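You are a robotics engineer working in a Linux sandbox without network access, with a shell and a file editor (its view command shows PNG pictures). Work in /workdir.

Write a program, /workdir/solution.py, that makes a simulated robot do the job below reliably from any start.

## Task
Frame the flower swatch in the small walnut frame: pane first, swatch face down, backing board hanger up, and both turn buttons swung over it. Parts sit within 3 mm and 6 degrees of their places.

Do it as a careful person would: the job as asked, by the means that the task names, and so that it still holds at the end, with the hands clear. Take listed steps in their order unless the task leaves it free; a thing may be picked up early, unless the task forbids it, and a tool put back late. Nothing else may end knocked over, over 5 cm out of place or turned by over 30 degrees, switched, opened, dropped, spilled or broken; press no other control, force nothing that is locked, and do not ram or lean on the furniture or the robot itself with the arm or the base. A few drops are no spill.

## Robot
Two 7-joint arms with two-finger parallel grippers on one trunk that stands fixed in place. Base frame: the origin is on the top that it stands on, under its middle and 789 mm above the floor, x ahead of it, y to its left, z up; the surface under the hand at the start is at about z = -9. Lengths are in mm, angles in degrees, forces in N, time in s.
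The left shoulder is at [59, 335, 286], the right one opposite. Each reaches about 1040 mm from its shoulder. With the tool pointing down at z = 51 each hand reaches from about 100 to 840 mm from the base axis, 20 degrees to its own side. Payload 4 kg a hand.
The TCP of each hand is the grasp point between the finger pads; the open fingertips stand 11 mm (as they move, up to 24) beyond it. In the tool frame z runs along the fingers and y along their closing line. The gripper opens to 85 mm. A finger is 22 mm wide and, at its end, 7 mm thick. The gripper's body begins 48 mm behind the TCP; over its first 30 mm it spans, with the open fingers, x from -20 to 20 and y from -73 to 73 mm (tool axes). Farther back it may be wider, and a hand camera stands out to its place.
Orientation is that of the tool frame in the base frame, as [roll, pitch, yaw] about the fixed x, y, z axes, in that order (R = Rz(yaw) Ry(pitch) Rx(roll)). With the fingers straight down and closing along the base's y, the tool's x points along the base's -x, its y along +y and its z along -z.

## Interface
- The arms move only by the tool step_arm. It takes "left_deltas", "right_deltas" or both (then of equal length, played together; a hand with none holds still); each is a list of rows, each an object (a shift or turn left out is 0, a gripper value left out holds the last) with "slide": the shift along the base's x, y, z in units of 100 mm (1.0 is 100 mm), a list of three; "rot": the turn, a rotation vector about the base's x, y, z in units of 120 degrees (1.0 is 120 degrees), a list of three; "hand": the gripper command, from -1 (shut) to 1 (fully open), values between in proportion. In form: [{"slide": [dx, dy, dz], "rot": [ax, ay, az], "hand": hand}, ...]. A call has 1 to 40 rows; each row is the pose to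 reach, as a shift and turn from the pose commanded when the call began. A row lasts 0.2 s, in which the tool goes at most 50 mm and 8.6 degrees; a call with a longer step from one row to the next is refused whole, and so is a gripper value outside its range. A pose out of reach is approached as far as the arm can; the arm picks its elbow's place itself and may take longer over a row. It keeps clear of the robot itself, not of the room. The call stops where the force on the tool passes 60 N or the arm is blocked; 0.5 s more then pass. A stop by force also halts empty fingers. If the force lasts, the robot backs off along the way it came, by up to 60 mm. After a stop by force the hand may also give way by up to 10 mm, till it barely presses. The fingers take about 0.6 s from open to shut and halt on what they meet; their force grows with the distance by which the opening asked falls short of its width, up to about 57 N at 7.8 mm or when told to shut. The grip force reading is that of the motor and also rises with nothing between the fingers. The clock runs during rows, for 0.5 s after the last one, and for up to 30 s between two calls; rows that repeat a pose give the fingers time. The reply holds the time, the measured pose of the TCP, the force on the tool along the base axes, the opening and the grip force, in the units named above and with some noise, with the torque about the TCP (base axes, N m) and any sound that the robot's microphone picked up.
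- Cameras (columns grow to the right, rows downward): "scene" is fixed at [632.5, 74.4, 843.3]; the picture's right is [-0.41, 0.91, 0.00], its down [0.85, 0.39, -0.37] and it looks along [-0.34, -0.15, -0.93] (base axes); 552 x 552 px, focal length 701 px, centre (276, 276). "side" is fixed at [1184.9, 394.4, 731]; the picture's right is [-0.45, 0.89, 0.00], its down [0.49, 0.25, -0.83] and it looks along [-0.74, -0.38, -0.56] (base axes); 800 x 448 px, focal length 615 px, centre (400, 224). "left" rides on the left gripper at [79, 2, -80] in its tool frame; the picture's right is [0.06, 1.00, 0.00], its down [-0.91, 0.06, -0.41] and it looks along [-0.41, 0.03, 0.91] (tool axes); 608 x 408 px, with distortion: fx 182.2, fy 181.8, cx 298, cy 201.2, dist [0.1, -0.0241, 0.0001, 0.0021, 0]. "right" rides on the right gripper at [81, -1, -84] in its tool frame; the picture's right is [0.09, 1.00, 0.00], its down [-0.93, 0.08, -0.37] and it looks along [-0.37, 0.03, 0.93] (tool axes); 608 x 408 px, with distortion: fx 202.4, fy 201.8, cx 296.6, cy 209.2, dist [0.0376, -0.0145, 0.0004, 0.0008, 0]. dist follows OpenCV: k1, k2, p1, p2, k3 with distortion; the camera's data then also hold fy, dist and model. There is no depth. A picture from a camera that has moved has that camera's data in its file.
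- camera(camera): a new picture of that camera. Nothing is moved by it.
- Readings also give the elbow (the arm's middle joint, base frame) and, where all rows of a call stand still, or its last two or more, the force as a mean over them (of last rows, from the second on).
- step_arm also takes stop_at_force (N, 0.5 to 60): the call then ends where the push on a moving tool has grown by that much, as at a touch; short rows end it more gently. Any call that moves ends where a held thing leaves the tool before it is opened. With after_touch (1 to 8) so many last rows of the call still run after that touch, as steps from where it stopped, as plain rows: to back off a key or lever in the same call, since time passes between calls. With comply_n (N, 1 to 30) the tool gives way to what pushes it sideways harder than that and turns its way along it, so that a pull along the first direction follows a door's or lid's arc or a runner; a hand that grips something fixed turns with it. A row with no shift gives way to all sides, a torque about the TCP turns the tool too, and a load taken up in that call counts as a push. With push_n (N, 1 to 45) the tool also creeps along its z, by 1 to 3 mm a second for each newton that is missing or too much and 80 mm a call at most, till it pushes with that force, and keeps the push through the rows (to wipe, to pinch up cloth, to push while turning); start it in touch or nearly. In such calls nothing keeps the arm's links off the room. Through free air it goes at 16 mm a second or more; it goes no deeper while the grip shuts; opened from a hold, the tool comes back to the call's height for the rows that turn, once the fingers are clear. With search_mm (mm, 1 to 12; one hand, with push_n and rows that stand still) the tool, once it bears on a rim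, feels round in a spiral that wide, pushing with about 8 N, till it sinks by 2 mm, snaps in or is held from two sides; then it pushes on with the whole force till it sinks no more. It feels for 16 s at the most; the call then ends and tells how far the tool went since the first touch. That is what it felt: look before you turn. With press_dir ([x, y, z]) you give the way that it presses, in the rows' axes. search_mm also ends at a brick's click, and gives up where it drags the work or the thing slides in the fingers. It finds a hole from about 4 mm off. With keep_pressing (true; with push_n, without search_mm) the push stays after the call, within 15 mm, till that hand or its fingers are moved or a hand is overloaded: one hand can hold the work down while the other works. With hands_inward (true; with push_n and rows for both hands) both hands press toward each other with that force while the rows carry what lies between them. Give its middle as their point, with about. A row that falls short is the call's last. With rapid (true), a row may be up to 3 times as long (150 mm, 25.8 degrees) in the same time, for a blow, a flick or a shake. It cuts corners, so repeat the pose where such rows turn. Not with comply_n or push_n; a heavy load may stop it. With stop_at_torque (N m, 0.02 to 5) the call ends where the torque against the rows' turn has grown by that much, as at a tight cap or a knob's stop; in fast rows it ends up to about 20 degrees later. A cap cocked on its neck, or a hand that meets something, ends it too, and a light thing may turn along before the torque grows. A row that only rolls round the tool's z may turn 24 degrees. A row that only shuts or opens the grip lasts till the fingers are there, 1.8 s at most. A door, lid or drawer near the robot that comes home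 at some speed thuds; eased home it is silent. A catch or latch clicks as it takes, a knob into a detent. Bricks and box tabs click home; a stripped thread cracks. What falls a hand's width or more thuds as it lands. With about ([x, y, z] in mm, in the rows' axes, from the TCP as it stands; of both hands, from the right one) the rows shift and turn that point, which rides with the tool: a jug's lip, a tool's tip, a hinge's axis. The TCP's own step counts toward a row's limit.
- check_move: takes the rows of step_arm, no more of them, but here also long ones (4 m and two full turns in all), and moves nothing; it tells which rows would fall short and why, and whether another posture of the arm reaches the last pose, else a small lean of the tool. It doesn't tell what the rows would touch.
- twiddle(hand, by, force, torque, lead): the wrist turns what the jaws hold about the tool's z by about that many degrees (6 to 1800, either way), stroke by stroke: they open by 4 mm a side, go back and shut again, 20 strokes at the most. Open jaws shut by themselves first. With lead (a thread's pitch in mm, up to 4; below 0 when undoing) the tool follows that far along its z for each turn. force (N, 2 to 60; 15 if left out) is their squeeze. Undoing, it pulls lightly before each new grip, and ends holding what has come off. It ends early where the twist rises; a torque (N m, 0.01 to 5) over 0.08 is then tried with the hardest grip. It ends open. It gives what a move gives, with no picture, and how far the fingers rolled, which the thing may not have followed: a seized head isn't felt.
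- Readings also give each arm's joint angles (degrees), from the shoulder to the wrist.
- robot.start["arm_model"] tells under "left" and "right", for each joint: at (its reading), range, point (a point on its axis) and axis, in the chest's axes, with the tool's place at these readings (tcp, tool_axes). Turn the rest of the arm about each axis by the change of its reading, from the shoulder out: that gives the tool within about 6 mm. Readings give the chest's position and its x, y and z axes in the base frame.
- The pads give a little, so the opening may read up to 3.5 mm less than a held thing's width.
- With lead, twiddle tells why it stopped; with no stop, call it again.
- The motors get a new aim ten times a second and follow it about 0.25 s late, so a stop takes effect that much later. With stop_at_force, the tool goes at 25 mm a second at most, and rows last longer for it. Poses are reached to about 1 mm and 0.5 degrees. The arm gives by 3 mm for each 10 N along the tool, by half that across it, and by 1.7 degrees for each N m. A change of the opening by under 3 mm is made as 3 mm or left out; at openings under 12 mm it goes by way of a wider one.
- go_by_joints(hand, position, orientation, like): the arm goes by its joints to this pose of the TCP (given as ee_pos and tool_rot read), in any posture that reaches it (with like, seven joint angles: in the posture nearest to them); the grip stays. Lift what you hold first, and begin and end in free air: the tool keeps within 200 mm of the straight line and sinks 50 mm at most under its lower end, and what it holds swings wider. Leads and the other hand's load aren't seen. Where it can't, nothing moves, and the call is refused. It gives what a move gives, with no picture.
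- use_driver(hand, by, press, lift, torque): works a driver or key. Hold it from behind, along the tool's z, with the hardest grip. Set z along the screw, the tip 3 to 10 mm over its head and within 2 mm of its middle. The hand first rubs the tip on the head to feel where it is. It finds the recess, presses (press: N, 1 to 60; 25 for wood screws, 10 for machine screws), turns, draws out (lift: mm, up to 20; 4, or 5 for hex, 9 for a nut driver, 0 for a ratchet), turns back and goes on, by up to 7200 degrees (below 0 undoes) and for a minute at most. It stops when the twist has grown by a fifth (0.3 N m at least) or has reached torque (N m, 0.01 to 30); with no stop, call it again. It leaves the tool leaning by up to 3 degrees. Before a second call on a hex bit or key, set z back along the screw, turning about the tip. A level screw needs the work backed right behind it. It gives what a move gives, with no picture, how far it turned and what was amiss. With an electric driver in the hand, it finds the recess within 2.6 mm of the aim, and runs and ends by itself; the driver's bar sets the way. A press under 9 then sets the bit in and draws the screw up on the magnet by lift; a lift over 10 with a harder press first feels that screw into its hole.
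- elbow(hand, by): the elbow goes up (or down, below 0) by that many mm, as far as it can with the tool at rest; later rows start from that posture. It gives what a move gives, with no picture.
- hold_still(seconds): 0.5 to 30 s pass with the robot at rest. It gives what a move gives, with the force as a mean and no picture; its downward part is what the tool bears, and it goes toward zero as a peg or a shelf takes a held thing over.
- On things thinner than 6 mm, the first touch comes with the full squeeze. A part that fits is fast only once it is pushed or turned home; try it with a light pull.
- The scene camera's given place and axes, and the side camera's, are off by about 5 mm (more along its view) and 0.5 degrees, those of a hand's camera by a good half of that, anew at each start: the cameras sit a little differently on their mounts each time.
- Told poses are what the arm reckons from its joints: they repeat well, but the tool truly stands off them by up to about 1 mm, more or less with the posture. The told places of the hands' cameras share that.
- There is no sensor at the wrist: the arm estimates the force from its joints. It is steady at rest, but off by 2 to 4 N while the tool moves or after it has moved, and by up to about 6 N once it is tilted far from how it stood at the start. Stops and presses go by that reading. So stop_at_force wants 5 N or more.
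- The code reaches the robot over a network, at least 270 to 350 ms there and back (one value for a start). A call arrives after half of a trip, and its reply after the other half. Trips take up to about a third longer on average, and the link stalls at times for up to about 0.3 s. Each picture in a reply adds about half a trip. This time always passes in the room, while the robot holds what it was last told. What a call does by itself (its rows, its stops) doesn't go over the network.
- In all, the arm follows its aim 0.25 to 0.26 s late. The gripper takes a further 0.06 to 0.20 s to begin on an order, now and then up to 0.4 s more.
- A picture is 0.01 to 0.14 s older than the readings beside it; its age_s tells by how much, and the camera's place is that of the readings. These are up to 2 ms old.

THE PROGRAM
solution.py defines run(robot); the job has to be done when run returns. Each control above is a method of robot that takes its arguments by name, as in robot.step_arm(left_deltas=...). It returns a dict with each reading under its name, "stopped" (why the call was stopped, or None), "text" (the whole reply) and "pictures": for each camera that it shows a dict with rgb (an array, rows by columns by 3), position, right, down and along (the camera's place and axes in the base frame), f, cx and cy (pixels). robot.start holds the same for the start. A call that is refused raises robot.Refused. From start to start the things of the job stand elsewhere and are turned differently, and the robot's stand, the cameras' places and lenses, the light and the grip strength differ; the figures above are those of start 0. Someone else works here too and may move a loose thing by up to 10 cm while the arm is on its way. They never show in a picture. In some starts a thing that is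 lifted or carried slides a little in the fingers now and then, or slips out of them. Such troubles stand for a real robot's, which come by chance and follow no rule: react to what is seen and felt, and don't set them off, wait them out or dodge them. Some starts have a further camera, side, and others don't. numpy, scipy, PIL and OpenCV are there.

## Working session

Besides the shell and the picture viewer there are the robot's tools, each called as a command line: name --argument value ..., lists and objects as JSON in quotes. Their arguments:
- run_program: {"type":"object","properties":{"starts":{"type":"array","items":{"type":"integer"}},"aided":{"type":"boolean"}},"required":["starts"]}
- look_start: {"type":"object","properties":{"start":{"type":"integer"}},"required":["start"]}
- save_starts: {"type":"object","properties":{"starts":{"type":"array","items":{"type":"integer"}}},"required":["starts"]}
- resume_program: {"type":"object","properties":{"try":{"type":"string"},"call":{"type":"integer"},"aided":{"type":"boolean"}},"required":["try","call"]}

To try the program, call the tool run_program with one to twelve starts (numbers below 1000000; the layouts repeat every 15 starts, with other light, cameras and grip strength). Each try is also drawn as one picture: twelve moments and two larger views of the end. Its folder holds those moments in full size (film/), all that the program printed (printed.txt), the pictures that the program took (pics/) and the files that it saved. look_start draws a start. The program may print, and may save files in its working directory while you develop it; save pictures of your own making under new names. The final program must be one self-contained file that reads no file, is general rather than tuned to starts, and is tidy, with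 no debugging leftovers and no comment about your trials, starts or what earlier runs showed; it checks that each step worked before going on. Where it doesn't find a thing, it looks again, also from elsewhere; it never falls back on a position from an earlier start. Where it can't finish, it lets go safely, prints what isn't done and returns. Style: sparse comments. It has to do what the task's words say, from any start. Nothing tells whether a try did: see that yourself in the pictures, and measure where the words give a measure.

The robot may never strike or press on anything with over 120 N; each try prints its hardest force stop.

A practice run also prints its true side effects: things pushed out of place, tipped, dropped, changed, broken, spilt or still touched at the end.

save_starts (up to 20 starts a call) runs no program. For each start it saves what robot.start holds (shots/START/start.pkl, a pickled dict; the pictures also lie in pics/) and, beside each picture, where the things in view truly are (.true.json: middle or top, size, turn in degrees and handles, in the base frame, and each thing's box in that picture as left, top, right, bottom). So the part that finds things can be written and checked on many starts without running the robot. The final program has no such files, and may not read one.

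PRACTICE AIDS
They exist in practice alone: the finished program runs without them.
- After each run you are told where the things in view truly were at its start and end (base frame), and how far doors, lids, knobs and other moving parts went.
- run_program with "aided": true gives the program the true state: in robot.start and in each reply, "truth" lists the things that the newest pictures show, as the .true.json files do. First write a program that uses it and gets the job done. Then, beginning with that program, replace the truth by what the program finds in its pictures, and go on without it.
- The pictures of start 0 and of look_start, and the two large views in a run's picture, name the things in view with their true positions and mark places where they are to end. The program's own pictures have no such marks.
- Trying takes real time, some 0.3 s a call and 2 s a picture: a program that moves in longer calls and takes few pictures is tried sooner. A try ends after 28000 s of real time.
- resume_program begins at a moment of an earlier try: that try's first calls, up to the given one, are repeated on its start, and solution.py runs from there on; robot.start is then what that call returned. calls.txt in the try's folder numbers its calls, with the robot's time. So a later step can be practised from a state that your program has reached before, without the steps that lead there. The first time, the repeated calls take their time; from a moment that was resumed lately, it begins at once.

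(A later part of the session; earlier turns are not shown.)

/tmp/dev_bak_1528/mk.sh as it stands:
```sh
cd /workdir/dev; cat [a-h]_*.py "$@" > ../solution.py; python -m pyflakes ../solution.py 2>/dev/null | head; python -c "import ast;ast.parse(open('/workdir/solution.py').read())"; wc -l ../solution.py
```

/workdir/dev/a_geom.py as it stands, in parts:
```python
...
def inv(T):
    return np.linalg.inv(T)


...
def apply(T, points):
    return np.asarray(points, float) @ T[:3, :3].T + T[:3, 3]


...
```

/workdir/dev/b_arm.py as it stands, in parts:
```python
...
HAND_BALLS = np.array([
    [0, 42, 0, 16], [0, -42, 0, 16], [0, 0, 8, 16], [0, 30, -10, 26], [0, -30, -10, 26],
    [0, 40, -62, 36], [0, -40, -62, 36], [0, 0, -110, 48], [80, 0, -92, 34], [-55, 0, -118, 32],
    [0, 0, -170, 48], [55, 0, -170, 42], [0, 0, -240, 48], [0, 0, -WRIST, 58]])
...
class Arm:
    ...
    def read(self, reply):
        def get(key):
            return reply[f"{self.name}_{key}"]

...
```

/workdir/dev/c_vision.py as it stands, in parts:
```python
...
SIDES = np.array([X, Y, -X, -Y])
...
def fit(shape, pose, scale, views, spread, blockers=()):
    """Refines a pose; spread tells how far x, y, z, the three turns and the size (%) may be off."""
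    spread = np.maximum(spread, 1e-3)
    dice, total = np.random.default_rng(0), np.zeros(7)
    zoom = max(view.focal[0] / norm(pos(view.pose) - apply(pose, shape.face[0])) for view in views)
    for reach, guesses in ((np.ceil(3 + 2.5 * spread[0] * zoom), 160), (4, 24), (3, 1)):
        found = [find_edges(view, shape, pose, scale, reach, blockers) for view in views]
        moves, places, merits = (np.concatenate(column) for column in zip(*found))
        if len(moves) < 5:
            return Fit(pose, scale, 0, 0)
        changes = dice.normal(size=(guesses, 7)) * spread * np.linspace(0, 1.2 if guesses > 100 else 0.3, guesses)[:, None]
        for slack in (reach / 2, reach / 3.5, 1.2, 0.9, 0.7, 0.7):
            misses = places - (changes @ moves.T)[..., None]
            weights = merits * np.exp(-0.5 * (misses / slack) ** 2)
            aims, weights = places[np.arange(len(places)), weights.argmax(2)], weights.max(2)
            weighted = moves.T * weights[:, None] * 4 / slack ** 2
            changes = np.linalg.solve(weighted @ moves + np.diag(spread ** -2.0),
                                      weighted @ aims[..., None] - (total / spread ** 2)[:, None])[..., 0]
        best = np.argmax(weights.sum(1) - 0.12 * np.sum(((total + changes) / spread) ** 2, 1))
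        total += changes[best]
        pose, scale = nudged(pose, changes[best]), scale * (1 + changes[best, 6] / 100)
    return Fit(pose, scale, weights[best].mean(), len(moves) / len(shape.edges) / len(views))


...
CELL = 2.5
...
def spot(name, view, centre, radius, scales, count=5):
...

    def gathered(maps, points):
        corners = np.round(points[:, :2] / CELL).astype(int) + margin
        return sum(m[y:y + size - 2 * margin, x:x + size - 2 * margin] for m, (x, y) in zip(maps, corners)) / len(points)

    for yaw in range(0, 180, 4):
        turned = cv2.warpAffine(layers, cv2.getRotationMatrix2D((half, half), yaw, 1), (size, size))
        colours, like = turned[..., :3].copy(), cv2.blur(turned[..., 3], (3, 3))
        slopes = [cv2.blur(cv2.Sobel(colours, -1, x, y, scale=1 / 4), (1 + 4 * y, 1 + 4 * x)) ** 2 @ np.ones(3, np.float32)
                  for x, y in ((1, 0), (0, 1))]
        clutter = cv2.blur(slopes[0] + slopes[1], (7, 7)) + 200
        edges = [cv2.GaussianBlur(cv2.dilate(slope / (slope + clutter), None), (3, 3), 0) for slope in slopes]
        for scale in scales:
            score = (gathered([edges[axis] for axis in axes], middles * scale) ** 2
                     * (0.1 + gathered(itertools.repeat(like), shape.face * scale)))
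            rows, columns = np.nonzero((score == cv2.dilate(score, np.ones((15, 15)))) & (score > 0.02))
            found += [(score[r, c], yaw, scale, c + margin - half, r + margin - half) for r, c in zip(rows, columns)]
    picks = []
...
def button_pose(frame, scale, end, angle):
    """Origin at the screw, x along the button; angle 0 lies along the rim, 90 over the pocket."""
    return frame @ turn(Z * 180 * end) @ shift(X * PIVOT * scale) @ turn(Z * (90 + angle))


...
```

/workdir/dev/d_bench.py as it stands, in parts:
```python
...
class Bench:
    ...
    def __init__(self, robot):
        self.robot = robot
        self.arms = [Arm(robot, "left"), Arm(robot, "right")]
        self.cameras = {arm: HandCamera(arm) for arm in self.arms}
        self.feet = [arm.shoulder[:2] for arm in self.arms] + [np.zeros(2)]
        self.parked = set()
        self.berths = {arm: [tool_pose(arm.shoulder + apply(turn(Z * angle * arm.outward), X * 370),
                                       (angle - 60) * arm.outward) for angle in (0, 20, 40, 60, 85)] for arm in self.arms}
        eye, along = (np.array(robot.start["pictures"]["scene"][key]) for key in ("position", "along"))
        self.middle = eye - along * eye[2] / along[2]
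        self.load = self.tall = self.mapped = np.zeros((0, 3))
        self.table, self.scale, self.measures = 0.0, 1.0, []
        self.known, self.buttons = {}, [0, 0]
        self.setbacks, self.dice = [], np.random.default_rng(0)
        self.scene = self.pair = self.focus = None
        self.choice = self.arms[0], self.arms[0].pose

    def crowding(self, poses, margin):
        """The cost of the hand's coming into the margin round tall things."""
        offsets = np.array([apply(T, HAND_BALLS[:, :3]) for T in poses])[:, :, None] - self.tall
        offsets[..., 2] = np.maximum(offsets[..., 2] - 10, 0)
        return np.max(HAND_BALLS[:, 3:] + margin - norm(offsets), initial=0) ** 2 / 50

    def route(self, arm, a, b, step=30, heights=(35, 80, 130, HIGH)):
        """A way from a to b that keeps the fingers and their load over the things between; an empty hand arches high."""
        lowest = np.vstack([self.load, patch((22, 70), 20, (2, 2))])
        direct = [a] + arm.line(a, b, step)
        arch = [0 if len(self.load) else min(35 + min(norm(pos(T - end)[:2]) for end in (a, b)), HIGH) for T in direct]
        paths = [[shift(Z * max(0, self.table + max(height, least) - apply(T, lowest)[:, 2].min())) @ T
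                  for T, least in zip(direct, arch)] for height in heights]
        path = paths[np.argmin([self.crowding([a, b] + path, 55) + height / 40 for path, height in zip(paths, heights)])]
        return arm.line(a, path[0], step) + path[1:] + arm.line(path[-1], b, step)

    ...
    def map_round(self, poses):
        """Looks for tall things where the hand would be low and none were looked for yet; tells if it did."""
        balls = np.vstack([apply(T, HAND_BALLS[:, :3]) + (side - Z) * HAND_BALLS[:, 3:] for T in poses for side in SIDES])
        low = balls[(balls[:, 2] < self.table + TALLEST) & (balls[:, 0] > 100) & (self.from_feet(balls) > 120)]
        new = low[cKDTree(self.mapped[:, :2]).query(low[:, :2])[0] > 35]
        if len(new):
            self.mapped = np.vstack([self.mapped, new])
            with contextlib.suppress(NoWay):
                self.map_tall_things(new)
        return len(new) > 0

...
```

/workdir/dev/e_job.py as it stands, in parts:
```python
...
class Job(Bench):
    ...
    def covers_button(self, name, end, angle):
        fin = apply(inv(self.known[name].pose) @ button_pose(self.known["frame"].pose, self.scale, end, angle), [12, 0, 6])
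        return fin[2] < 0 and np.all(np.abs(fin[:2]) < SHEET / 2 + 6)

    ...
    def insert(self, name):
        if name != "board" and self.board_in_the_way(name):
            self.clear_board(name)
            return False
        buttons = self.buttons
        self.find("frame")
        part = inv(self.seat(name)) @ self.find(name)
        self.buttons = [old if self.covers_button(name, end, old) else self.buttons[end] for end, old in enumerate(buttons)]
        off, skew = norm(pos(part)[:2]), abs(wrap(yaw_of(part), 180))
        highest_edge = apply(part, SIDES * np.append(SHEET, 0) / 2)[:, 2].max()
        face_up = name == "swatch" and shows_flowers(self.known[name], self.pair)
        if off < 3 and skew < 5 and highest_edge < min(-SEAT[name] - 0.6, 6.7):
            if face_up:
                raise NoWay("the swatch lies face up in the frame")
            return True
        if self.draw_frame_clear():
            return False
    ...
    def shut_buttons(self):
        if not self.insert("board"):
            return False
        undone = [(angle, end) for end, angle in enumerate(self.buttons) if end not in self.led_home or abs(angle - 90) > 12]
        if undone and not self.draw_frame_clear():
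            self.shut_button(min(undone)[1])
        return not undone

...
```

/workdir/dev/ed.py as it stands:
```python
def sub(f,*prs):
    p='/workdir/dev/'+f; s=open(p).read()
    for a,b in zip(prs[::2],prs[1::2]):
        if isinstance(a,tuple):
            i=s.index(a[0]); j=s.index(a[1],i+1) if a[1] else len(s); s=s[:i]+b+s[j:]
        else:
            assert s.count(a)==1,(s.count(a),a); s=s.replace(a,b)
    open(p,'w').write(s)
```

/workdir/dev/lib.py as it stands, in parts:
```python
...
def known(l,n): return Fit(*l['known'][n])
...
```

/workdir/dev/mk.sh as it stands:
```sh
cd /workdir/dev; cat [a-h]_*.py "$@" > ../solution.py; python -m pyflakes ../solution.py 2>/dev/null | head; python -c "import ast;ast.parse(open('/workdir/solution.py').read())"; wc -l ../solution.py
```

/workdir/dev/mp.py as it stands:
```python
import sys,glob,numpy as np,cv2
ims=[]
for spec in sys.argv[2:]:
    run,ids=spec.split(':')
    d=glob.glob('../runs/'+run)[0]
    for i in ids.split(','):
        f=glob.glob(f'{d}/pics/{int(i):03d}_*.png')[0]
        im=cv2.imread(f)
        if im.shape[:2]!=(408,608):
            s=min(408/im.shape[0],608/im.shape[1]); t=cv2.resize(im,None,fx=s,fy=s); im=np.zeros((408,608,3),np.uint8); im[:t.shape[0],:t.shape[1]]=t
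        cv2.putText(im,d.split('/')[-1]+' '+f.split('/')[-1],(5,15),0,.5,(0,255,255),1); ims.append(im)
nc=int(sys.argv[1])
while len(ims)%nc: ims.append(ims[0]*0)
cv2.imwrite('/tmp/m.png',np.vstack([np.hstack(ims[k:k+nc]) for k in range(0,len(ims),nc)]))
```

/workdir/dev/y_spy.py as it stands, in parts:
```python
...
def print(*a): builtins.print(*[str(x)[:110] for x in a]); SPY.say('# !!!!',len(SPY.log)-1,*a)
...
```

```bash
cd /workdir/dev && python3 - <<'E'
from ed import sub
sub('c_vision.py',
'''        changes = dice.normal(size=(guesses, 7)) * spread * np.linspace(0, 1.2 if guesses > 100 else 0.3, guesses)[:, None]
''','''        scatter = np.linspace(0, 1.2 if guesses > 100 else 0.3, guesses)
        changes = dice.normal(size=(guesses, 7)) * spread * scatter[:, None]
''',
'''        corners = np.round(points[:, :2] / CELL).astype(int) + margin
        return sum(m[y:y + size - 2 * margin, x:x + size - 2 * margin] for''',
'''        corners, inner = np.round(points[:, :2] / CELL).astype(int) + margin, size - 2 * margin
        return sum(m[y:y + inner, x:x + inner] for''',
''' ** 2 @ np.ones(3, np.float32)
                  for x, y''',''' ** 2
                  @ np.ones(3, np.float32) for x, y''')
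sub('d_bench.py',
''' for angle in (0, 20, 40, 60, 85)] for arm in self.arms}''',''' for angle in (0, 20, 40, 60, 85)]
                       for arm in self.arms}''',
'''"""A way from a to b that keeps the fingers and their load over the things between; an empty hand arches high."""''',
'''"""A way that keeps the fingers and their load over the things between; an empty hand arches high."""''',
'''        path = paths[np.argmin([self.crowding([a, b] + path, 55) + height / 40 for path, height in zip(paths, heights)])]
''','''        costs = [self.crowding([a, b] + path, 55) + height / 40 for path, height in zip(paths, heights)]
        path = paths[np.argmin(costs)]
''',
''' * HAND_BALLS[:, 3:] for T in poses for side in SIDES])''',''' * HAND_BALLS[:, 3:]
                           for T in poses for side in SIDES])''')
sub('e_job.py',
'''        fin = apply(inv(self.known[name].pose) @ button_pose(self.known["frame"].pose, self.scale, end, angle), [12, 0, 6])
''','''        button = button_pose(self.known["frame"].pose, self.scale, end, angle)
        fin = apply(inv(self.known[name].pose) @ button, [12, 0, 6])
''',
'''else self.buttons[end] for end, old in enumerate(buttons)]''','''else self.buttons[end]
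                        for end, old in enumerate(buttons)]''',
'''enumerate(self.buttons) if end not in self.led_home''','''enumerate(self.buttons)
                  if end not in self.led_home''')
E
sh mk.sh; python3 - <<'E'
import re,ast,collections
s=open('/workdir/solution.py').read()
s2=re.sub(r'\n{4,}','\n\n\n',s); print(len(s)-len(s2))
words=collections.Counter(re.findall(r'\w+',s))
t=ast.parse(s)
for n in ast.walk(t):
    if isinstance(n,(ast.FunctionDef,ast.ClassDef)) and words[n.name]<2: print('unused',n.name)
    if isinstance(n,ast.Name) and isinstance(n.ctx,ast.Store) and words[n.id]<2: print('unused',n.id)
    if isinstance(n,ast.FunctionDef):
        st={x.id for x in ast.walk(n) if isinstance(x,ast.Name) and isinstance(x.ctx,ast.Store)}|{a.arg for a in n.args.args}
        ld={x.id for x in ast.walk(n) if isinstance(x,ast.Name) and isinstance(x.ctx,ast.Load)}
        if st-ld-{'_','self'}: print(n.name,st-ld-{'_','self'})
A=lambda c:{x.attr for x in ast.walk(t) if isinstance(x,ast.Attribute) and isinstance(x.ctx,c)}
print(A(ast.Store)-A(ast.Load))
E
grep -n -E '\.squeeze|\.force\b' ../solution.py; tail -c 60 a_geom.py | od -c | tail -3; head -c 20 b_arm.py | od -c | head -1
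```

```text
1632 ../solution.py
1
{'force'}
150:        self.opening, self.squeeze = get("opening"), get("grasp_force")
151:        self.force, self.joints = np.array(get("force")), get("joint angles")
1119:        shut = grip.width - grip.squeeze
0000040   f   (   t   u   r   n   (   -   s   w   i   n   g   )       @
0000060       T   )   ,       s   w   i   n   g  \n  \n
0000074
0000000  \n  \n   #       -   -   -   -   -   -   -   -   -   -   -   -
```

```bash
cd /workdir/dev && python3 - <<'E'
from ed import sub
sub('b_arm.py','''        self.opening, self.squeeze = get("opening"), get("grasp_force")
        self.force, self.joints = np.array(get("force")), get("joint angles")
''','''        self.opening, self.joints = get("opening"), get("joint angles")
''')
s=open('a_geom.py').read(); open('a_geom.py','w').write(s.rstrip('\n')+'\n')
E
sh mk.sh; cp ../solution.py final_v3.py; python3 -c "
print([(400000+k*1516, (400000+k*1516)%15) for k in range(30)])"
```

```text
1630 ../solution.py
[(400000, 10), (401516, 11), (403032, 12), (404548, 13), (406064, 14), (407580, 0), (409096, 1), (410612, 2), (412128, 3), (413644, 4), (415160, 5), (416676, 6), (418192, 7), (419708, 8), (421224, 9), (422740, 10), (424256, 11), (425772, 12), (427288, 13), (428804, 14), (430320, 0), (431836, 1), (433352, 2), (434868, 3), (436384, 4), (437900, 5), (439416, 6), (440932, 7), (442448, 8), (443964, 9)]
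```

run_program --starts '[400000,401516,403032,404548,406064,407580,409096,410612,412128,413644,415160,416676]'

```text
start 400000: the program ran to its end; ended at 472 s after 219 calls; force stops 0; side effects: none; picture: runs/039_start400000/film.png
truly, at the start (base frame, mm): small walnut frame middle [341.0, -26.0, 5.0], turned 33.0 degrees; acrylic pane middle [466.0, -104.0, 15.0], turned 118.0 degrees; flower swatch middle [308.0, -184.0, 15.0], turned 117.0 degrees; backing board middle [431.0, -151.0, 22.0], turned 47.0 degrees; right turn button middle [382.0, 13.0, 17.0], turned to 0.0 degrees (shut 90.0, open 0.0); left turn button middle [301.0, -65.0, 17.0], turned to 0.0 degrees (shut 90.0, open 0.0); ribbed rest middle [386.0, -144.0, 6.0], turned 27.0 degrees; small canvas middle [189.0, 157.0, 6.0], turned 35.0 degrees; teal dotted cotton middle [189.0, 157.0, -1.0], its own corners [[154.0, -34.0, -1.0], [377.0, 120.0, -1.0], [225.0, 344.0, -1.0], [2.0, 191.0, -1.0]], 100% lying open
truly, at the end (base frame, mm): small walnut frame middle [343.0, -23.0, 5.0], turned 34.0 degrees; acrylic pane middle [343.0, -23.0, 4.0], turned -146.0 degrees; flower swatch middle [343.0, -22.0, 6.0], turned -146.0 degrees; backing board middle [343.0, -23.0, 15.0], turned 34.0 degrees; small canvas middle [189.0, 157.0, 6.0], turned 35.0 degrees; teal dotted cotton middle [189.0, 157.0, -1.0], its own corners [[154.0, -34.0, -1.0], [377.0, 120.0, -1.0], [225.0, 344.0, -1.0], [2.0, 191.0, -1.0]], 100% lying open; ribbed rest middle [385.0, -146.0, 6.0], turned 27.0 degrees; sponge middle [127.0, 440.0, 15.0]; right turn button middle [379.0, 2.0, 17.0], turned to 90.0 degrees (shut 90.0, open 0.0)
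truly, parts that move: right turn button turns from 90 (shut) to 0 (open) degrees: 0 at the start, 0 to 90 on the way, 90 at the end; left turn button turns from 90 (shut) to 0 (open) degrees: 0 at the start, 0 to 88.7 on the way, 88.7 at the end
The swatch is framed.

start 401516: the program ran to its end; ended at 439 s after 211 calls; force stops 0; side effects: none; picture: runs/039_start401516/film.png
truly, at the start (base frame, mm): small walnut frame middle [389.0, 51.0, 5.0], turned 53.0 degrees; acrylic pane middle [503.0, -55.0, 17.0], turned -57.0 degrees; flower swatch middle [361.0, -154.0, 17.0], turned 126.0 degrees; backing board middle [407.0, 19.0, 18.0], turned -104.0 degrees; right turn button middle [411.0, 97.0, 16.0], turned to 0.0 degrees (shut 90.0, open 0.0); ribbed rest middle [430.0, -103.0, 7.0], turned 36.0 degrees; pen pot middle [229.0, -254.0, 48.0], turned -73.0 degrees; left turn button middle [367.0, 5.0, 16.0], turned to 0.0 degrees (shut 90.0, open 0.0); small canvas middle [229.0, 187.0, 8.0], turned 40.0 degrees; teal dotted cotton middle [229.0, 187.0, -1.0], its own corners [[211.0, -6.0, -1.0], [420.0, 166.0, -1.0], [249.0, 377.0, -1.0], [40.0, 205.0, 0.0]], 100% lying open
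truly, at the end (base frame, mm): small walnut frame middle [388.0, 51.0, 5.0], turned 54.0 degrees; acrylic pane middle [389.0, 52.0, 4.0], turned -126.0 degrees; flower swatch middle [388.0, 52.0, 6.0], turned -126.0 degrees; backing board middle [389.0, 51.0, 14.0], turned -126.0 degrees; pen pot middle [229.0, -254.0, 48.0], turned -73.0 degrees; right turn button middle [412.0, 84.0, 16.0], turned to 90.2 degrees (shut 90.0, open 0.0); small canvas middle [229.0, 187.0, 8.0], turned 40.0 degrees; teal dotted cotton middle [229.0, 187.0, -1.0], its own corners [[211.0, -6.0, -1.0], [420.0, 166.0, -1.0], [249.0, 377.0, -1.0], [40.0, 205.0, 0.0]], 100% lying open; sponge middle [171.0, 467.0, 15.0]; left turn button middle [365.0, 19.0, 16.0], turned to 90.0 degrees (shut 90.0, open 0.0)
truly, parts that move: right turn button turns from 90 (shut) to 0 (open) degrees: 0 at the start, 0 to 90.2 on the way, 90.2 at the end; left turn button turns from 90 (shut) to 0 (open) degrees: 0 at the start, 0 to 90 on the way, 90 at the end
The swatch is framed.

start 403032: the program ran to its end; ended at 627 s after 299 calls; force stops 0; side effects: none; picture: runs/039_start403032/film.png
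truly, at the start (base frame, mm): small walnut frame middle [357.0, -200.0, -3.0], turned 12.0 degrees; acrylic pane middle [420.0, -307.0, 8.0], turned -88.0 degrees; flower swatch middle [231.0, -334.0, 9.0], turned 98.0 degrees; backing board middle [294.0, -170.0, 11.0], turned 93.0 degrees; right turn button middle [407.0, -179.0, 8.0], turned to 0.0 degrees (shut 90.0, open 0.0); left turn button middle [307.0, -221.0, 8.0], turned to 0.0 degrees (shut 90.0, open 0.0); ribbed rest middle [325.0, -322.0, -1.0], turned 8.0 degrees; small canvas middle [260.0, 18.0, -1.0], turned 14.0 degrees; teal dotted cotton middle [260.0, 19.0, -10.0], its own corners [[158.0, -146.0, -10.0], [421.0, -84.0, -10.0], [360.0, 180.0, -10.0], [97.0, 118.0, -9.0]], 100% lying open
truly, at the end (base frame, mm): small walnut frame middle [355.0, -198.0, -3.0], turned 16.0 degrees; acrylic pane middle [355.0, -199.0, -5.0], turned 16.0 degrees; flower swatch middle [356.0, -198.0, -2.0], turned -164.0 degrees; backing board middle [355.0, -199.0, 6.0], turned 16.0 degrees; sponge middle [298.0, 302.0, 6.0]; ribbed rest middle [324.0, -321.0, -1.0], turned 8.0 degrees
truly, parts that move: right turn button turns from 90 (shut) to 0 (open) degrees: 0 at the start, 0 to 88.1 on the way, 88.1 at the end; left turn button turns from 90 (shut) to 0 (open) degrees: 0 at the start, 0 to 88.1 on the way, 88.1 at the end
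Trying again: stopped in row 5 (right hand): the held thing left the tool; the commanded pose is now the measured one
Trying again: stopped in row 12 (right hand): the held thing left the tool; the commanded pose is now the measured one
The swatch is framed.

start 404548: the program ran to its end; ended at 517 s after 245 calls; force stops 0; side effects: none; picture: runs/039_start404548/film.png
truly, at the start (base frame, mm): small walnut frame middle [308.0, -204.0, 5.0], turned -22.0 degrees; acrylic pane middle [362.0, -340.0, 15.0], turned -111.0 degrees; flower swatch middle [189.0, -321.0, 15.0], turned 84.0 degrees; backing board middle [312.0, -285.0, 20.0], turned -38.0 degrees; right turn button middle [357.0, -213.0, 15.0], turned to 0.0 degrees (shut 90.0, open 0.0); small canvas middle [283.0, 20.0, 6.0], turned 6.0 degrees; teal dotted cotton middle [284.0, 20.0, -1.0], its own corners [[161.0, -130.0, -1.0], [430.0, -103.0, -1.0], [405.0, 167.0, -1.0], [136.0, 140.0, -1.0]], 100% lying open; left turn button middle [258.0, -194.0, 15.0], turned to 0.0 degrees (shut 90.0, open 0.0); ribbed rest middle [276.0, -331.0, 6.0], turned -6.0 degrees; sponge middle [392.0, 222.0, 15.0]
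truly, at the end (base frame, mm): small walnut frame middle [310.0, -206.0, 5.0], turned -19.0 degrees; acrylic pane middle [310.0, -206.0, 3.0], turned -19.0 degrees; flower swatch middle [310.0, -207.0, 5.0], turned -19.0 degrees; backing board middle [311.0, -206.0, 13.0], turned -19.0 degrees; sponge middle [392.0, 222.0, 15.0]; ribbed rest middle [276.0, -331.0, 6.0], turned -6.0 degrees; right turn button middle [348.0, -219.0, 15.0], turned to 89.0 degrees (shut 90.0, open 0.0); small canvas middle [283.0, 20.0, 6.0], turned 6.0 degrees
truly, parts that move: right turn button turns from 90 (shut) to 0 (open) degrees: 0 at the start, 0 to 89 on the way, 89 at the end; left turn button turns from 90 (shut) to 0 (open) degrees: 0 at the start, 0 to 87.8 on the way, 87.8 at the end
The swatch is framed.

start 406064: the program ran to its end; ended at 632 s after 291 calls; force stops 0; side effects: none; picture: runs/039_start406064/film.png
truly, at the start (base frame, mm): small walnut frame middle [204.0, -288.0, 0.0], turned -18.0 degrees; acrylic pane middle [362.0, -455.0, 9.0], turned 104.0 degrees; flower swatch middle [172.0, -457.0, 10.0], turned 92.0 degrees; backing board middle [234.0, -207.0, 14.0], turned 27.0 degrees; pen pot middle [431.0, -66.0, 42.0], turned 136.0 degrees; teal dotted cotton middle [294.0, -104.0, -7.0], its own corners [[155.0, -241.0, -7.0], [426.0, -242.0, -7.0], [429.0, 29.0, -7.0], [159.0, 31.0, -7.0]], 100% lying open; small canvas middle [250.0, -67.0, 1.0], turned -1.0 degrees; ribbed rest middle [266.0, -453.0, 1.0], turned 2.0 degrees; glue bottle middle [406.0, -299.0, 80.0], turned 126.0 degrees; sponge middle [404.0, 142.0, 9.0]; right turn button middle [255.0, -294.0, 10.0], turned to 0.0 degrees (shut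 90.0, open 0.0)
truly, at the end (base frame, mm): small walnut frame middle [232.0, -281.0, 0.0], turned -13.0 degrees; acrylic pane middle [232.0, -282.0, -2.0], turned -13.0 degrees; flower swatch middle [232.0, -282.0, 0.0], turned 166.0 degrees; backing board middle [232.0, -282.0, 8.0], turned -14.0 degrees; sponge middle [404.0, 142.0, 9.0]; ribbed rest middle [261.0, -454.0, 1.0], turned 2.0 degrees
truly, parts that move: right turn button turns from 90 (shut) to 0 (open) degrees: 0 at the start, 0 to 88.7 on the way, 88.7 at the end; left turn button turns from 90 (shut) to 0 (open) degrees: 0 at the start, 0 to 89.7 on the way, 89.7 at the end
Trying again: stopped in row 4 (left hand): the held thing left the tool; the commanded pose is now the measured one
The swatch is framed.

start 407580: the program ran to its end; ended at 548 s after 264 calls; force stops 0; side effects: none; picture: runs/039_start407580/film.png
truly, at the start (base frame, mm): small walnut frame middle [413.0, 30.0, -2.0], turned -134.0 degrees; acrylic pane middle [581.0, -33.0, 7.0], turned -33.0 degrees; flower swatch middle [440.0, -157.0, 8.0], turned 131.0 degrees; backing board middle [582.0, -38.0, 15.0], turned 75.0 degrees; pen pot middle [278.0, -240.0, 40.0], turned 163.0 degrees; left turn button middle [443.0, 75.0, 9.0], turned to 0.0 degrees (shut 90.0, open 0.0); ribbed rest middle [508.0, -98.0, -1.0], turned 41.0 degrees; small canvas middle [277.0, 166.0, 0.0], turned 48.0 degrees; right turn button middle [384.0, -14.0, 9.0], turned to 0.0 degrees (shut 90.0, open 0.0); teal dotted cotton middle [277.0, 167.0, -9.0], its own corners [[287.0, -27.0, -9.0], [469.0, 173.0, -9.0], [269.0, 357.0, -9.0], [87.0, 157.0, -8.0]], 100% lying open; sponge middle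 [188.0, 390.0, 7.0]
truly, at the end (base frame, mm): small walnut frame middle [413.0, 34.0, -2.0], turned -133.0 degrees; acrylic pane middle [414.0, 34.0, -4.0], turned 48.0 degrees; flower swatch middle [413.0, 34.0, -2.0], turned -132.0 degrees; backing board middle [413.0, 34.0, 7.0], turned 48.0 degrees; pen pot middle [278.0, -240.0, 40.0], turned 163.0 degrees; small canvas middle [277.0, 166.0, 0.0], turned 48.0 degrees; teal dotted cotton middle [277.0, 167.0, -9.0], its own corners [[287.0, -27.0, -9.0], [469.0, 173.0, -9.0], [269.0, 357.0, -9.0], [87.0, 157.0, -8.0]], 100% lying open; sponge middle [188.0, 390.0, 7.0]; left turn button middle [442.0, 65.0, 9.0], turned to 89.3 degrees (shut 90.0, open 0.0); right turn button middle [384.0, 3.0, 9.0], turned to 88.9 degrees (shut 90.0, open 0.0)
truly, parts that move: left turn button turns from 90 (shut) to 0 (open) degrees: 0 at the start, 0 to 89.3 on the way, 89.3 at the end; right turn button turns from 90 (shut) to 0 (open) degrees: 0 at the start, 0 to 88.9 on the way, 88.9 at the end
The swatch is framed.

start 409096: the program ran to its end; ended at 390 s after 198 calls; force stops 0; side effects: none; picture: runs/039_start409096/film.png
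truly, at the start (base frame, mm): small walnut frame middle [399.0, -21.0, 1.0], turned -127.0 degrees; acrylic pane middle [553.0, -7.0, 11.0], turned -25.0 degrees; flower swatch middle [456.0, -144.0, 12.0], turned 146.0 degrees; backing board middle [345.0, 71.0, 2.0], turned 46.0 degrees; ribbed rest middle [502.0, -76.0, 2.0], turned 56.0 degrees; right turn button middle [375.0, -70.0, 13.0], turned to 0.0 degrees (shut 90.0, open 0.0); pen pot middle [285.0, -262.0, 44.0], turned -125.0 degrees; left turn button middle [423.0, 28.0, 13.0], turned to 0.0 degrees (shut 90.0, open 0.0); small canvas middle [259.0, 178.0, 3.0], turned 52.0 degrees; teal dotted cotton middle [259.0, 179.0, -5.0], its own corners [[283.0, -14.0, -5.0], [449.0, 199.0, -5.0], [237.0, 368.0, -5.0], [70.0, 155.0, -5.0]], 100% lying open
truly, at the end (base frame, mm): small walnut frame middle [397.0, -17.0, 1.0], turned -126.0 degrees; acrylic pane middle [399.0, -17.0, 0.0], turned 54.0 degrees; flower swatch middle [398.0, -16.0, 2.0], turned -126.0 degrees; backing board middle [398.0, -16.0, 11.0], turned 54.0 degrees; pen pot middle [285.0, -262.0, 44.0], turned -125.0 degrees; small canvas middle [259.0, 178.0, 3.0], turned 52.0 degrees; teal dotted cotton middle [259.0, 179.0, -5.0], its own corners [[283.0, -14.0, -5.0], [449.0, 199.0, -5.0], [237.0, 368.0, -5.0], [70.0, 155.0, -5.0]], 100% lying open; left turn button middle [423.0, 18.0, 13.0], turned to 90.7 degrees (shut 90.0, open 0.0); sponge middle [130.0, 443.0, 11.0]
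truly, parts that move: right turn button turns from 90 (shut) to 0 (open) degrees: 0 at the start, 0 to 88 on the way, 88 at the end; left turn button turns from 90 (shut) to 0 (open) degrees: 0 at the start, 0 to 90.8 on the way, 90.7 at the end
The swatch is framed.

start 410612: the program ran to its end; ended at 457 s after 213 calls; force stops 0; side effects: none; picture: runs/039_start410612/film.png
truly, at the start (base frame, mm): small walnut frame middle [385.0, -15.0, 7.0], turned 39.0 degrees; acrylic pane middle [494.0, -95.0, 18.0], turned -48.0 degrees; flower swatch middle [341.0, -183.0, 19.0], turned 120.0 degrees; backing board middle [358.0, -21.0, 22.0], turned -19.0 degrees; right turn button middle [421.0, 27.0, 19.0], turned to 0.0 degrees (shut 90.0, open 0.0); left turn button middle [350.0, -57.0, 19.0], turned to 0.0 degrees (shut 90.0, open 0.0); small canvas middle [202.0, 159.0, 8.0], turned 34.0 degrees; teal dotted cotton middle [203.0, 160.0, 0.0], its own corners [[165.0, -31.0, 0.0], [390.0, 120.0, 0.0], [240.0, 346.0, 0.0], [15.0, 195.0, 1.0]], 100% lying open; ribbed rest middle [419.0, -137.0, 9.0], turned 30.0 degrees; sponge middle [196.0, 437.0, 16.0]
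truly, at the end (base frame, mm): small walnut frame middle [386.0, -12.0, 7.0], turned 39.0 degrees; acrylic pane middle [386.0, -13.0, 5.0], turned -141.0 degrees; flower swatch middle [386.0, -11.0, 8.0], turned -141.0 degrees; backing board middle [387.0, -13.0, 16.0], turned 39.0 degrees; sponge middle [196.0, 437.0, 16.0]; small canvas middle [202.0, 159.0, 8.0], turned 34.0 degrees; teal dotted cotton middle [203.0, 160.0, 0.0], its own corners [[165.0, -31.0, 0.0], [390.0, 120.0, 0.0], [240.0, 346.0, 0.0], [15.0, 195.0, 1.0]], 100% lying open; right turn button middle [420.0, 15.0, 19.0], turned to 90.7 degrees (shut 90.0, open 0.0); ribbed rest middle [419.0, -137.0, 9.0], turned 30.0 degrees
truly, parts that move: right turn button turns from 90 (shut) to 0 (open) degrees: 0 at the start, 0 to 90.7 on the way, 90.7 at the end; left turn button turns from 90 (shut) to 0 (open) degrees: 0 at the start, 0 to 90.2 on the way, 90.2 at the end
The swatch is framed.

start 412128: the program ran to its end; ended at 456 s after 233 calls; force stops 0; side effects: none; picture: runs/039_start412128/film.png
truly, at the start (base frame, mm): small walnut frame middle [286.0, -50.0, 5.0], turned 63.0 degrees; acrylic pane middle [530.0, -29.0, 14.0], turned 127.0 degrees; flower swatch middle [377.0, -141.0, 15.0], turned 127.0 degrees; backing board middle [492.0, 18.0, 16.0], turned 37.0 degrees; right turn button middle [301.0, 4.0, 17.0], turned to 0.0 degrees (shut 90.0, open 0.0); pen pot middle [230.0, -287.0, 47.0], turned -75.0 degrees; small canvas middle [215.0, 177.0, 6.0], turned 46.0 degrees; ribbed rest middle [452.0, -84.0, 6.0], turned 37.0 degrees; teal dotted cotton middle [215.0, 178.0, -2.0], its own corners [[218.0, -16.0, -2.0], [406.0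, 178.0, -2.0], [212.0, 368.0, -2.0], [24.0, 174.0, -1.0]], 100% lying open; left turn button middle [271.0, -103.0, 17.0], turned to 0.0 degrees (shut 90.0, open 0.0)
truly, at the end (base frame, mm): small walnut frame middle [284.0, -51.0, 5.0], turned 61.0 degrees; acrylic pane middle [284.0, -50.0, 3.0], turned -119.0 degrees; flower swatch middle [284.0, -51.0, 6.0], turned 61.0 degrees; backing board middle [283.0, -51.0, 14.0], turned 61.0 degrees; pen pot middle [230.0, -287.0, 47.0], turned -75.0 degrees; small canvas middle [215.0, 177.0, 6.0], turned 46.0 degrees; teal dotted cotton middle [215.0, 178.0, -2.0], its own corners [[218.0, -16.0, -2.0], [406.0, 178.0, -2.0], [212.0, 368.0, -2.0], [24.0, 174.0, -1.0]], 100% lying open; sponge middle [125.0, 438.0, 14.0]
truly, parts that move: right turn button turns from 90 (shut) to 0 (open) degrees: 0 at the start, 0 to 94.2 on the way, 93.1 at the end; left turn button turns from 90 (shut) to 0 (open) degrees: 0 at the start, 0 to 90.3 on the way, 90.3 at the end
The swatch is framed.

start 413644: the program ran to its end; ended at 479 s after 226 calls; force stops 0; side effects: none; picture: runs/039_start413644/film.png
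truly, at the start (base frame, mm): small walnut frame middle [357.0, -182.0, 3.0], turned 18.0 degrees; acrylic pane middle [378.0, -309.0, 15.0], turned 103.0 degrees; flower swatch middle [213.0, -303.0, 15.0], turned 88.0 degrees; backing board middle [378.0, -226.0, 18.0], turned 85.0 degrees; right turn button middle [401.0, -157.0, 14.0], turned to 0.0 degrees (shut 90.0, open 0.0); left turn button middle [312.0, -206.0, 14.0], turned to 0.0 degrees (shut 90.0, open 0.0); small canvas middle [262.0, 22.0, 5.0], turned 14.0 degrees; teal dotted cotton middle [263.0, 23.0, -3.0], its own corners [[162.0, -143.0, -3.0], [425.0, -80.0, -3.0], [363.0, 184.0, -3.0], [100.0, 121.0, -3.0]], 100% lying open; ribbed rest middle [297.0, -305.0, 5.0], turned -2.0 degrees; sponge middle [342.0, 242.0, 13.0]
truly, at the end (base frame, mm): small walnut frame middle [360.0, -134.0, 3.0], turned 13.0 degrees; acrylic pane middle [360.0, -134.0, 1.0], turned -166.0 degrees; flower swatch middle [360.0, -134.0, 4.0], turned 14.0 degrees; backing board middle [360.0, -133.0, 12.0], turned -166.0 degrees; sponge middle [342.0, 242.0, 13.0]; ribbed rest middle [331.0, -225.0, 5.0], turned 13.0 degrees
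truly, parts that move: right turn button turns from 90 (shut) to 0 (open) degrees: 0 at the start, 0 to 89.8 on the way, 89.8 at the end; left turn button turns from 90 (shut) to 0 (open) degrees: 0 at the start, 0 to 89.5 on the way, 89.5 at the end
The swatch is framed.

start 415160: the program ran to its end; ended at 505 s after 239 calls; force stops 0; side effects: none; picture: runs/039_start415160/film.png
truly, at the start (base frame, mm): small walnut frame middle [359.0, -95.0, 6.0], turned 39.0 degrees; acrylic pane middle [496.0, -143.0, 15.0], turned 132.0 degrees; flower swatch middle [346.0, -237.0, 15.0], turned 122.0 degrees; backing board middle [420.0, -222.0, 22.0], turned -150.0 degrees; right turn button middle [394.0, -52.0, 18.0], turned to 0.0 degrees (shut 90.0, open 0.0); ribbed rest middle [424.0, -189.0, 6.0], turned 32.0 degrees; left turn button middle [323.0, -137.0, 18.0], turned to 0.0 degrees (shut 90.0, open 0.0); pen pot middle [248.0, -332.0, 48.0], turned 59.0 degrees
truly, at the end (base frame, mm): small walnut frame middle [359.0, -99.0, 6.0], turned 39.0 degrees; acrylic pane middle [359.0, -99.0, 4.0], turned -141.0 degrees; flower swatch middle [359.0, -99.0, 7.0], turned 40.0 degrees; backing board middle [358.0, -99.0, 15.0], turned -141.0 degrees; pen pot middle [248.0, -332.0, 48.0], turned 59.0 degrees; sponge middle [179.0, 376.0, 15.0]; small canvas middle [255.0, 106.0, 8.0], turned 37.0 degrees; teal dotted cotton middle [255.0, 107.0, -1.0], its own corners [[228.0, -85.0, -1.0], [444.0, 77.0, -1.0], [282.0, 295.0, -1.0], [66.0, 133.0, 0.0]], 100% lying open
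truly, parts that move: right turn button turns from 90 (shut) to 0 (open) degrees: 0 at the start, 0 to 90.1 on the way, 90.1 at the end; left turn button turns from 90 (shut) to 0 (open) degrees: 0 at the start, 0 to 89 on the way, 89 at the end
The swatch is framed.

start 416676: the program ran to its end; ended at 522 s after 259 calls; force stops 0; side effects: none; picture: runs/039_start416676/film.png
truly, at the start (base frame, mm): small walnut frame middle [373.0, -105.0, 5.0], turned 29.0 degrees; acrylic pane middle [457.0, -243.0, 17.0], turned 102.0 degrees; flower swatch middle [272.0, -273.0, 17.0], turned 100.0 degrees; backing board middle [200.0, -326.0, 6.0], turned 106.0 degrees; right turn button middle [416.0, -67.0, 18.0], turned to 0.0 degrees (shut 90.0, open 0.0); left turn button middle [329.0, -142.0, 18.0], turned to 0.0 degrees (shut 90.0, open 0.0); small canvas middle [245.0, 78.0, 7.0], turned 19.0 degrees; teal dotted cotton middle [246.0, 79.0, -1.0], its own corners [[159.0, -95.0, -1.0], [415.0, -10.0, -1.0], [331.0, 248.0, -1.0], [75.0, 163.0, -1.0]], 100% lying open; ribbed rest middle [362.0, -257.0, 7.0], turned 10.0 degrees
truly, at the end (base frame, mm): small walnut frame middle [374.0, -105.0, 5.0], turned 30.0 degrees; acrylic pane middle [374.0, -104.0, 4.0], turned -150.0 degrees; flower swatch middle [374.0, -105.0, 6.0], turned 30.0 degrees; backing board middle [374.0, -105.0, 15.0], turned 30.0 degrees; sponge middle [278.0, 386.0, 15.0]; small canvas middle [245.0, 78.0, 7.0], turned 19.0 degrees; ribbed rest middle [364.0, -257.0, 7.0], turned 10.0 degrees; teal dotted cotton middle [246.0, 79.0, -1.0], its own corners [[159.0, -95.0, -1.0], [415.0, -10.0, -1.0], [331.0, 248.0, -1.0], [75.0, 163.0, -1.0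]], 100% lying open
truly, parts that move: right turn button turns from 90 (shut) to 0 (open) degrees: 0 at the start, 0 to 90 on the way, 90 at the end; left turn button turns from 90 (shut) to 0 (open) degrees: 0 at the start, 0 to 89.8 on the way, 89.8 at the end
Trying again: the board is no longer where it was
The swatch is framed.
```

View /workdir/runs/039_start413644/film.png

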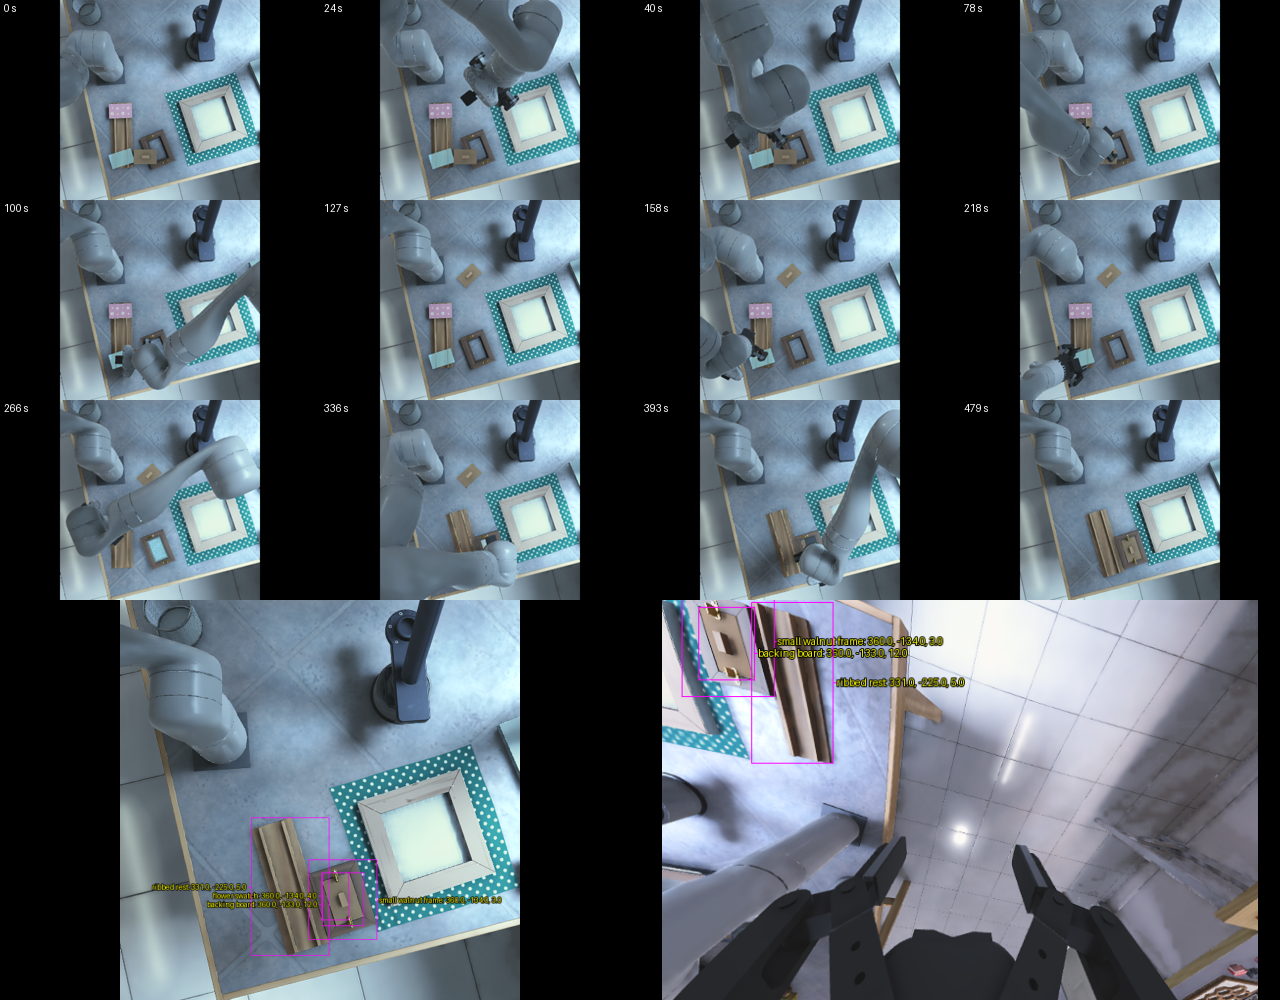

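```bash
cd /workdir/dev; ls ../runs/039_start413644/pics | grep png | tr '\n' ' ' | sed 's/.png//g'; cat ../runs/039_start413644/printed.txt | head
```

```text
000_left 000_right 000_scene 000_side 005_scene 009_right 011_right 014_right 016_right 019_right 021_right 024_right 026_right 029_right 031_right 035_right 038_right 041_right 044_right 052_left 061_left 069_scene 074_left 076_left 081_right 084_right 088_right 090_right 093_right 095_right 097_right 099_right 102_right 104_right 106_right 108_right 113_right 122_right 127_right 130_right 137_right 139_right 146_left 148_left 154_right 164_right 166_right 185_right 187_right 192_left 194_left 198_left 207_left 215_left 222_left 224_left 229_left 240_left 243_left 247_left 259_left 261_left The swatch is framed.
```

```bash
cd /workdir/dev; python3 mp.py 3 039_start413644:154,164,166; sed -n 128,150p ../runs/039_start413644/calls.txt | tr '\n' ';'; sh mk.sh y_spy.py
```

```text
128 289.8 s step_arm;129 293.0 s step_arm;130 295.2 s step_arm;131 299.0 s step_arm;132 300.4 s step_arm;133 302.6 s step_arm;134 304.4 s step_arm;135 308.1 s step_arm;136 308.4 s camera;137 310.9 s step_arm;138 311.2 s camera;139 313.4 s step_arm;140 315.1 s step_arm;141 316.5 s step_arm;142 318.7 s step_arm;143 320.5 s step_arm;144 322.1 s step_arm;145 324.5 s step_arm;146 325.9 s step_arm;147 327.9 s step_arm;148 330.1 s step_arm;149 336.3 s step_arm;150 337.5 s step_arm;1700 ../solution.py
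```

View /tmp/m.png

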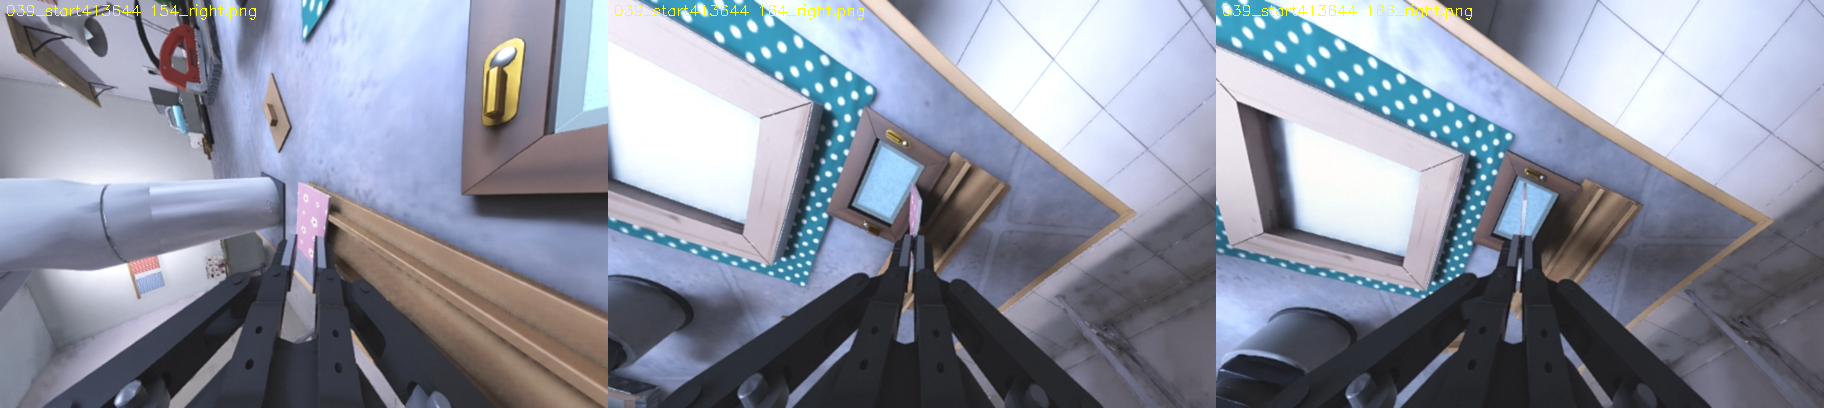

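run_program --starts '[413644,325]' --aided true

```text
start 413644: the program ran to its end; ended at 571 s after 287 calls; force stops 0; side effects: none; picture: runs/040_start413644/film.png
truly, at the start (base frame, mm): small walnut frame middle [357.0, -182.0, 3.0], turned 18.0 degrees; acrylic pane middle [378.0, -309.0, 15.0], turned 103.0 degrees; flower swatch middle [213.0, -303.0, 15.0], turned 88.0 degrees; backing board middle [378.0, -226.0, 18.0], turned 85.0 degrees; right turn button middle [401.0, -157.0, 14.0], turned to 0.0 degrees (shut 90.0, open 0.0); left turn button middle [312.0, -206.0, 14.0], turned to 0.0 degrees (shut 90.0, open 0.0); small canvas middle [262.0, 22.0, 5.0], turned 14.0 degrees; teal dotted cotton middle [263.0, 23.0, -3.0], its own corners [[162.0, -143.0, -3.0], [425.0, -80.0, -3.0], [363.0, 184.0, -3.0], [100.0, 121.0, -3.0]], 100% lying open; ribbed rest middle [297.0, -305.0, 5.0], turned -2.0 degrees; sponge middle [342.0, 242.0, 13.0]
truly, at the end (base frame, mm): small walnut frame middle [357.0, -181.0, 3.0], turned 19.0 degrees; acrylic pane middle [357.0, -182.0, 1.0], turned 19.0 degrees; flower swatch middle [356.0, -182.0, 4.0], turned 19.0 degrees; backing board middle [357.0, -181.0, 12.0], turned 18.0 degrees; sponge middle [342.0, 242.0, 13.0]; ribbed rest middle [298.0, -305.0, 5.0], turned -2.0 degrees
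truly, parts that move: right turn button turns from 90 (shut) to 0 (open) degrees: 0 at the start, 0 to 90.1 on the way, 90 at the end; left turn button turns from 90 (shut) to 0 (open) degrees: 0 at the start, 0 to 89 on the way, 89 at the end
Trying again: stopped in row 7 (left hand): the held thing left the tool; the commanded pose is now the measur
The swatch is framed.

start 325: the program ran to its end; ended at 397 s after 196 calls; force stops 0; side effects: none; picture: runs/040_start325/film.png
truly, at the start (base frame, mm): small walnut frame middle [341.0, -26.0, 5.0], turned 33.0 degrees; acrylic pane middle [466.0, -104.0, 15.0], turned 118.0 degrees; flower swatch middle [308.0, -184.0, 15.0], turned 117.0 degrees; backing board middle [431.0, -151.0, 22.0], turned 47.0 degrees; right turn button middle [382.0, 13.0, 17.0], turned to 0.0 degrees (shut 90.0, open 0.0); ribbed rest middle [386.0, -144.0, 6.0], turned 27.0 degrees; left turn button middle [301.0, -65.0, 17.0], turned to 0.0 degrees (shut 90.0, open 0.0); small canvas middle [189.0, 157.0, 6.0], turned 35.0 degrees; teal dotted cotton middle [189.0, 157.0, -1.0], its own corners [[154.0, -34.0, -1.0], [377.0, 120.0, -1.0], [225.0, 344.0, -1.0], [2.0, 191.0, -1.0]], 100% lying open
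truly, at the end (base frame, mm): small walnut frame middle [338.0, -28.0, 5.0], turned 34.0 degrees; acrylic pane middle [338.0, -27.0, 4.0], turned -145.0 degrees; flower swatch middle [338.0, -28.0, 6.0], turned -145.0 degrees; backing board middle [339.0, -27.0, 15.0], turned 35.0 degrees; small canvas middle [189.0, 157.0, 6.0], turned 35.0 degrees; teal dotted cotton middle [189.0, 157.0, -1.0], its own corners [[154.0, -34.0, -1.0], [377.0, 120.0, -1.0], [225.0, 344.0, -1.0], [2.0, 191.0, -1.0]], 100% lying open; ribbed rest middle [384.0, -146.0, 6.0], turned 27.0 degrees; sponge middle [127.0, 440.0, 15.0]; right turn button middle [374.0, -2.0, 17.0], turned to 89.4 degrees (shut 90.0, open 0.0)
truly, parts that move: right turn button turns from 90 (shut) to 0 (open) degrees: 0 at the start, 0 to 89.4 on the way, 89.4 at the end; left turn button turns from 90 (shut) to 0 (open) degrees: 0 at the start, 0 to 88.8 on the way, 88.7 at the end
The swatch is framed.
```

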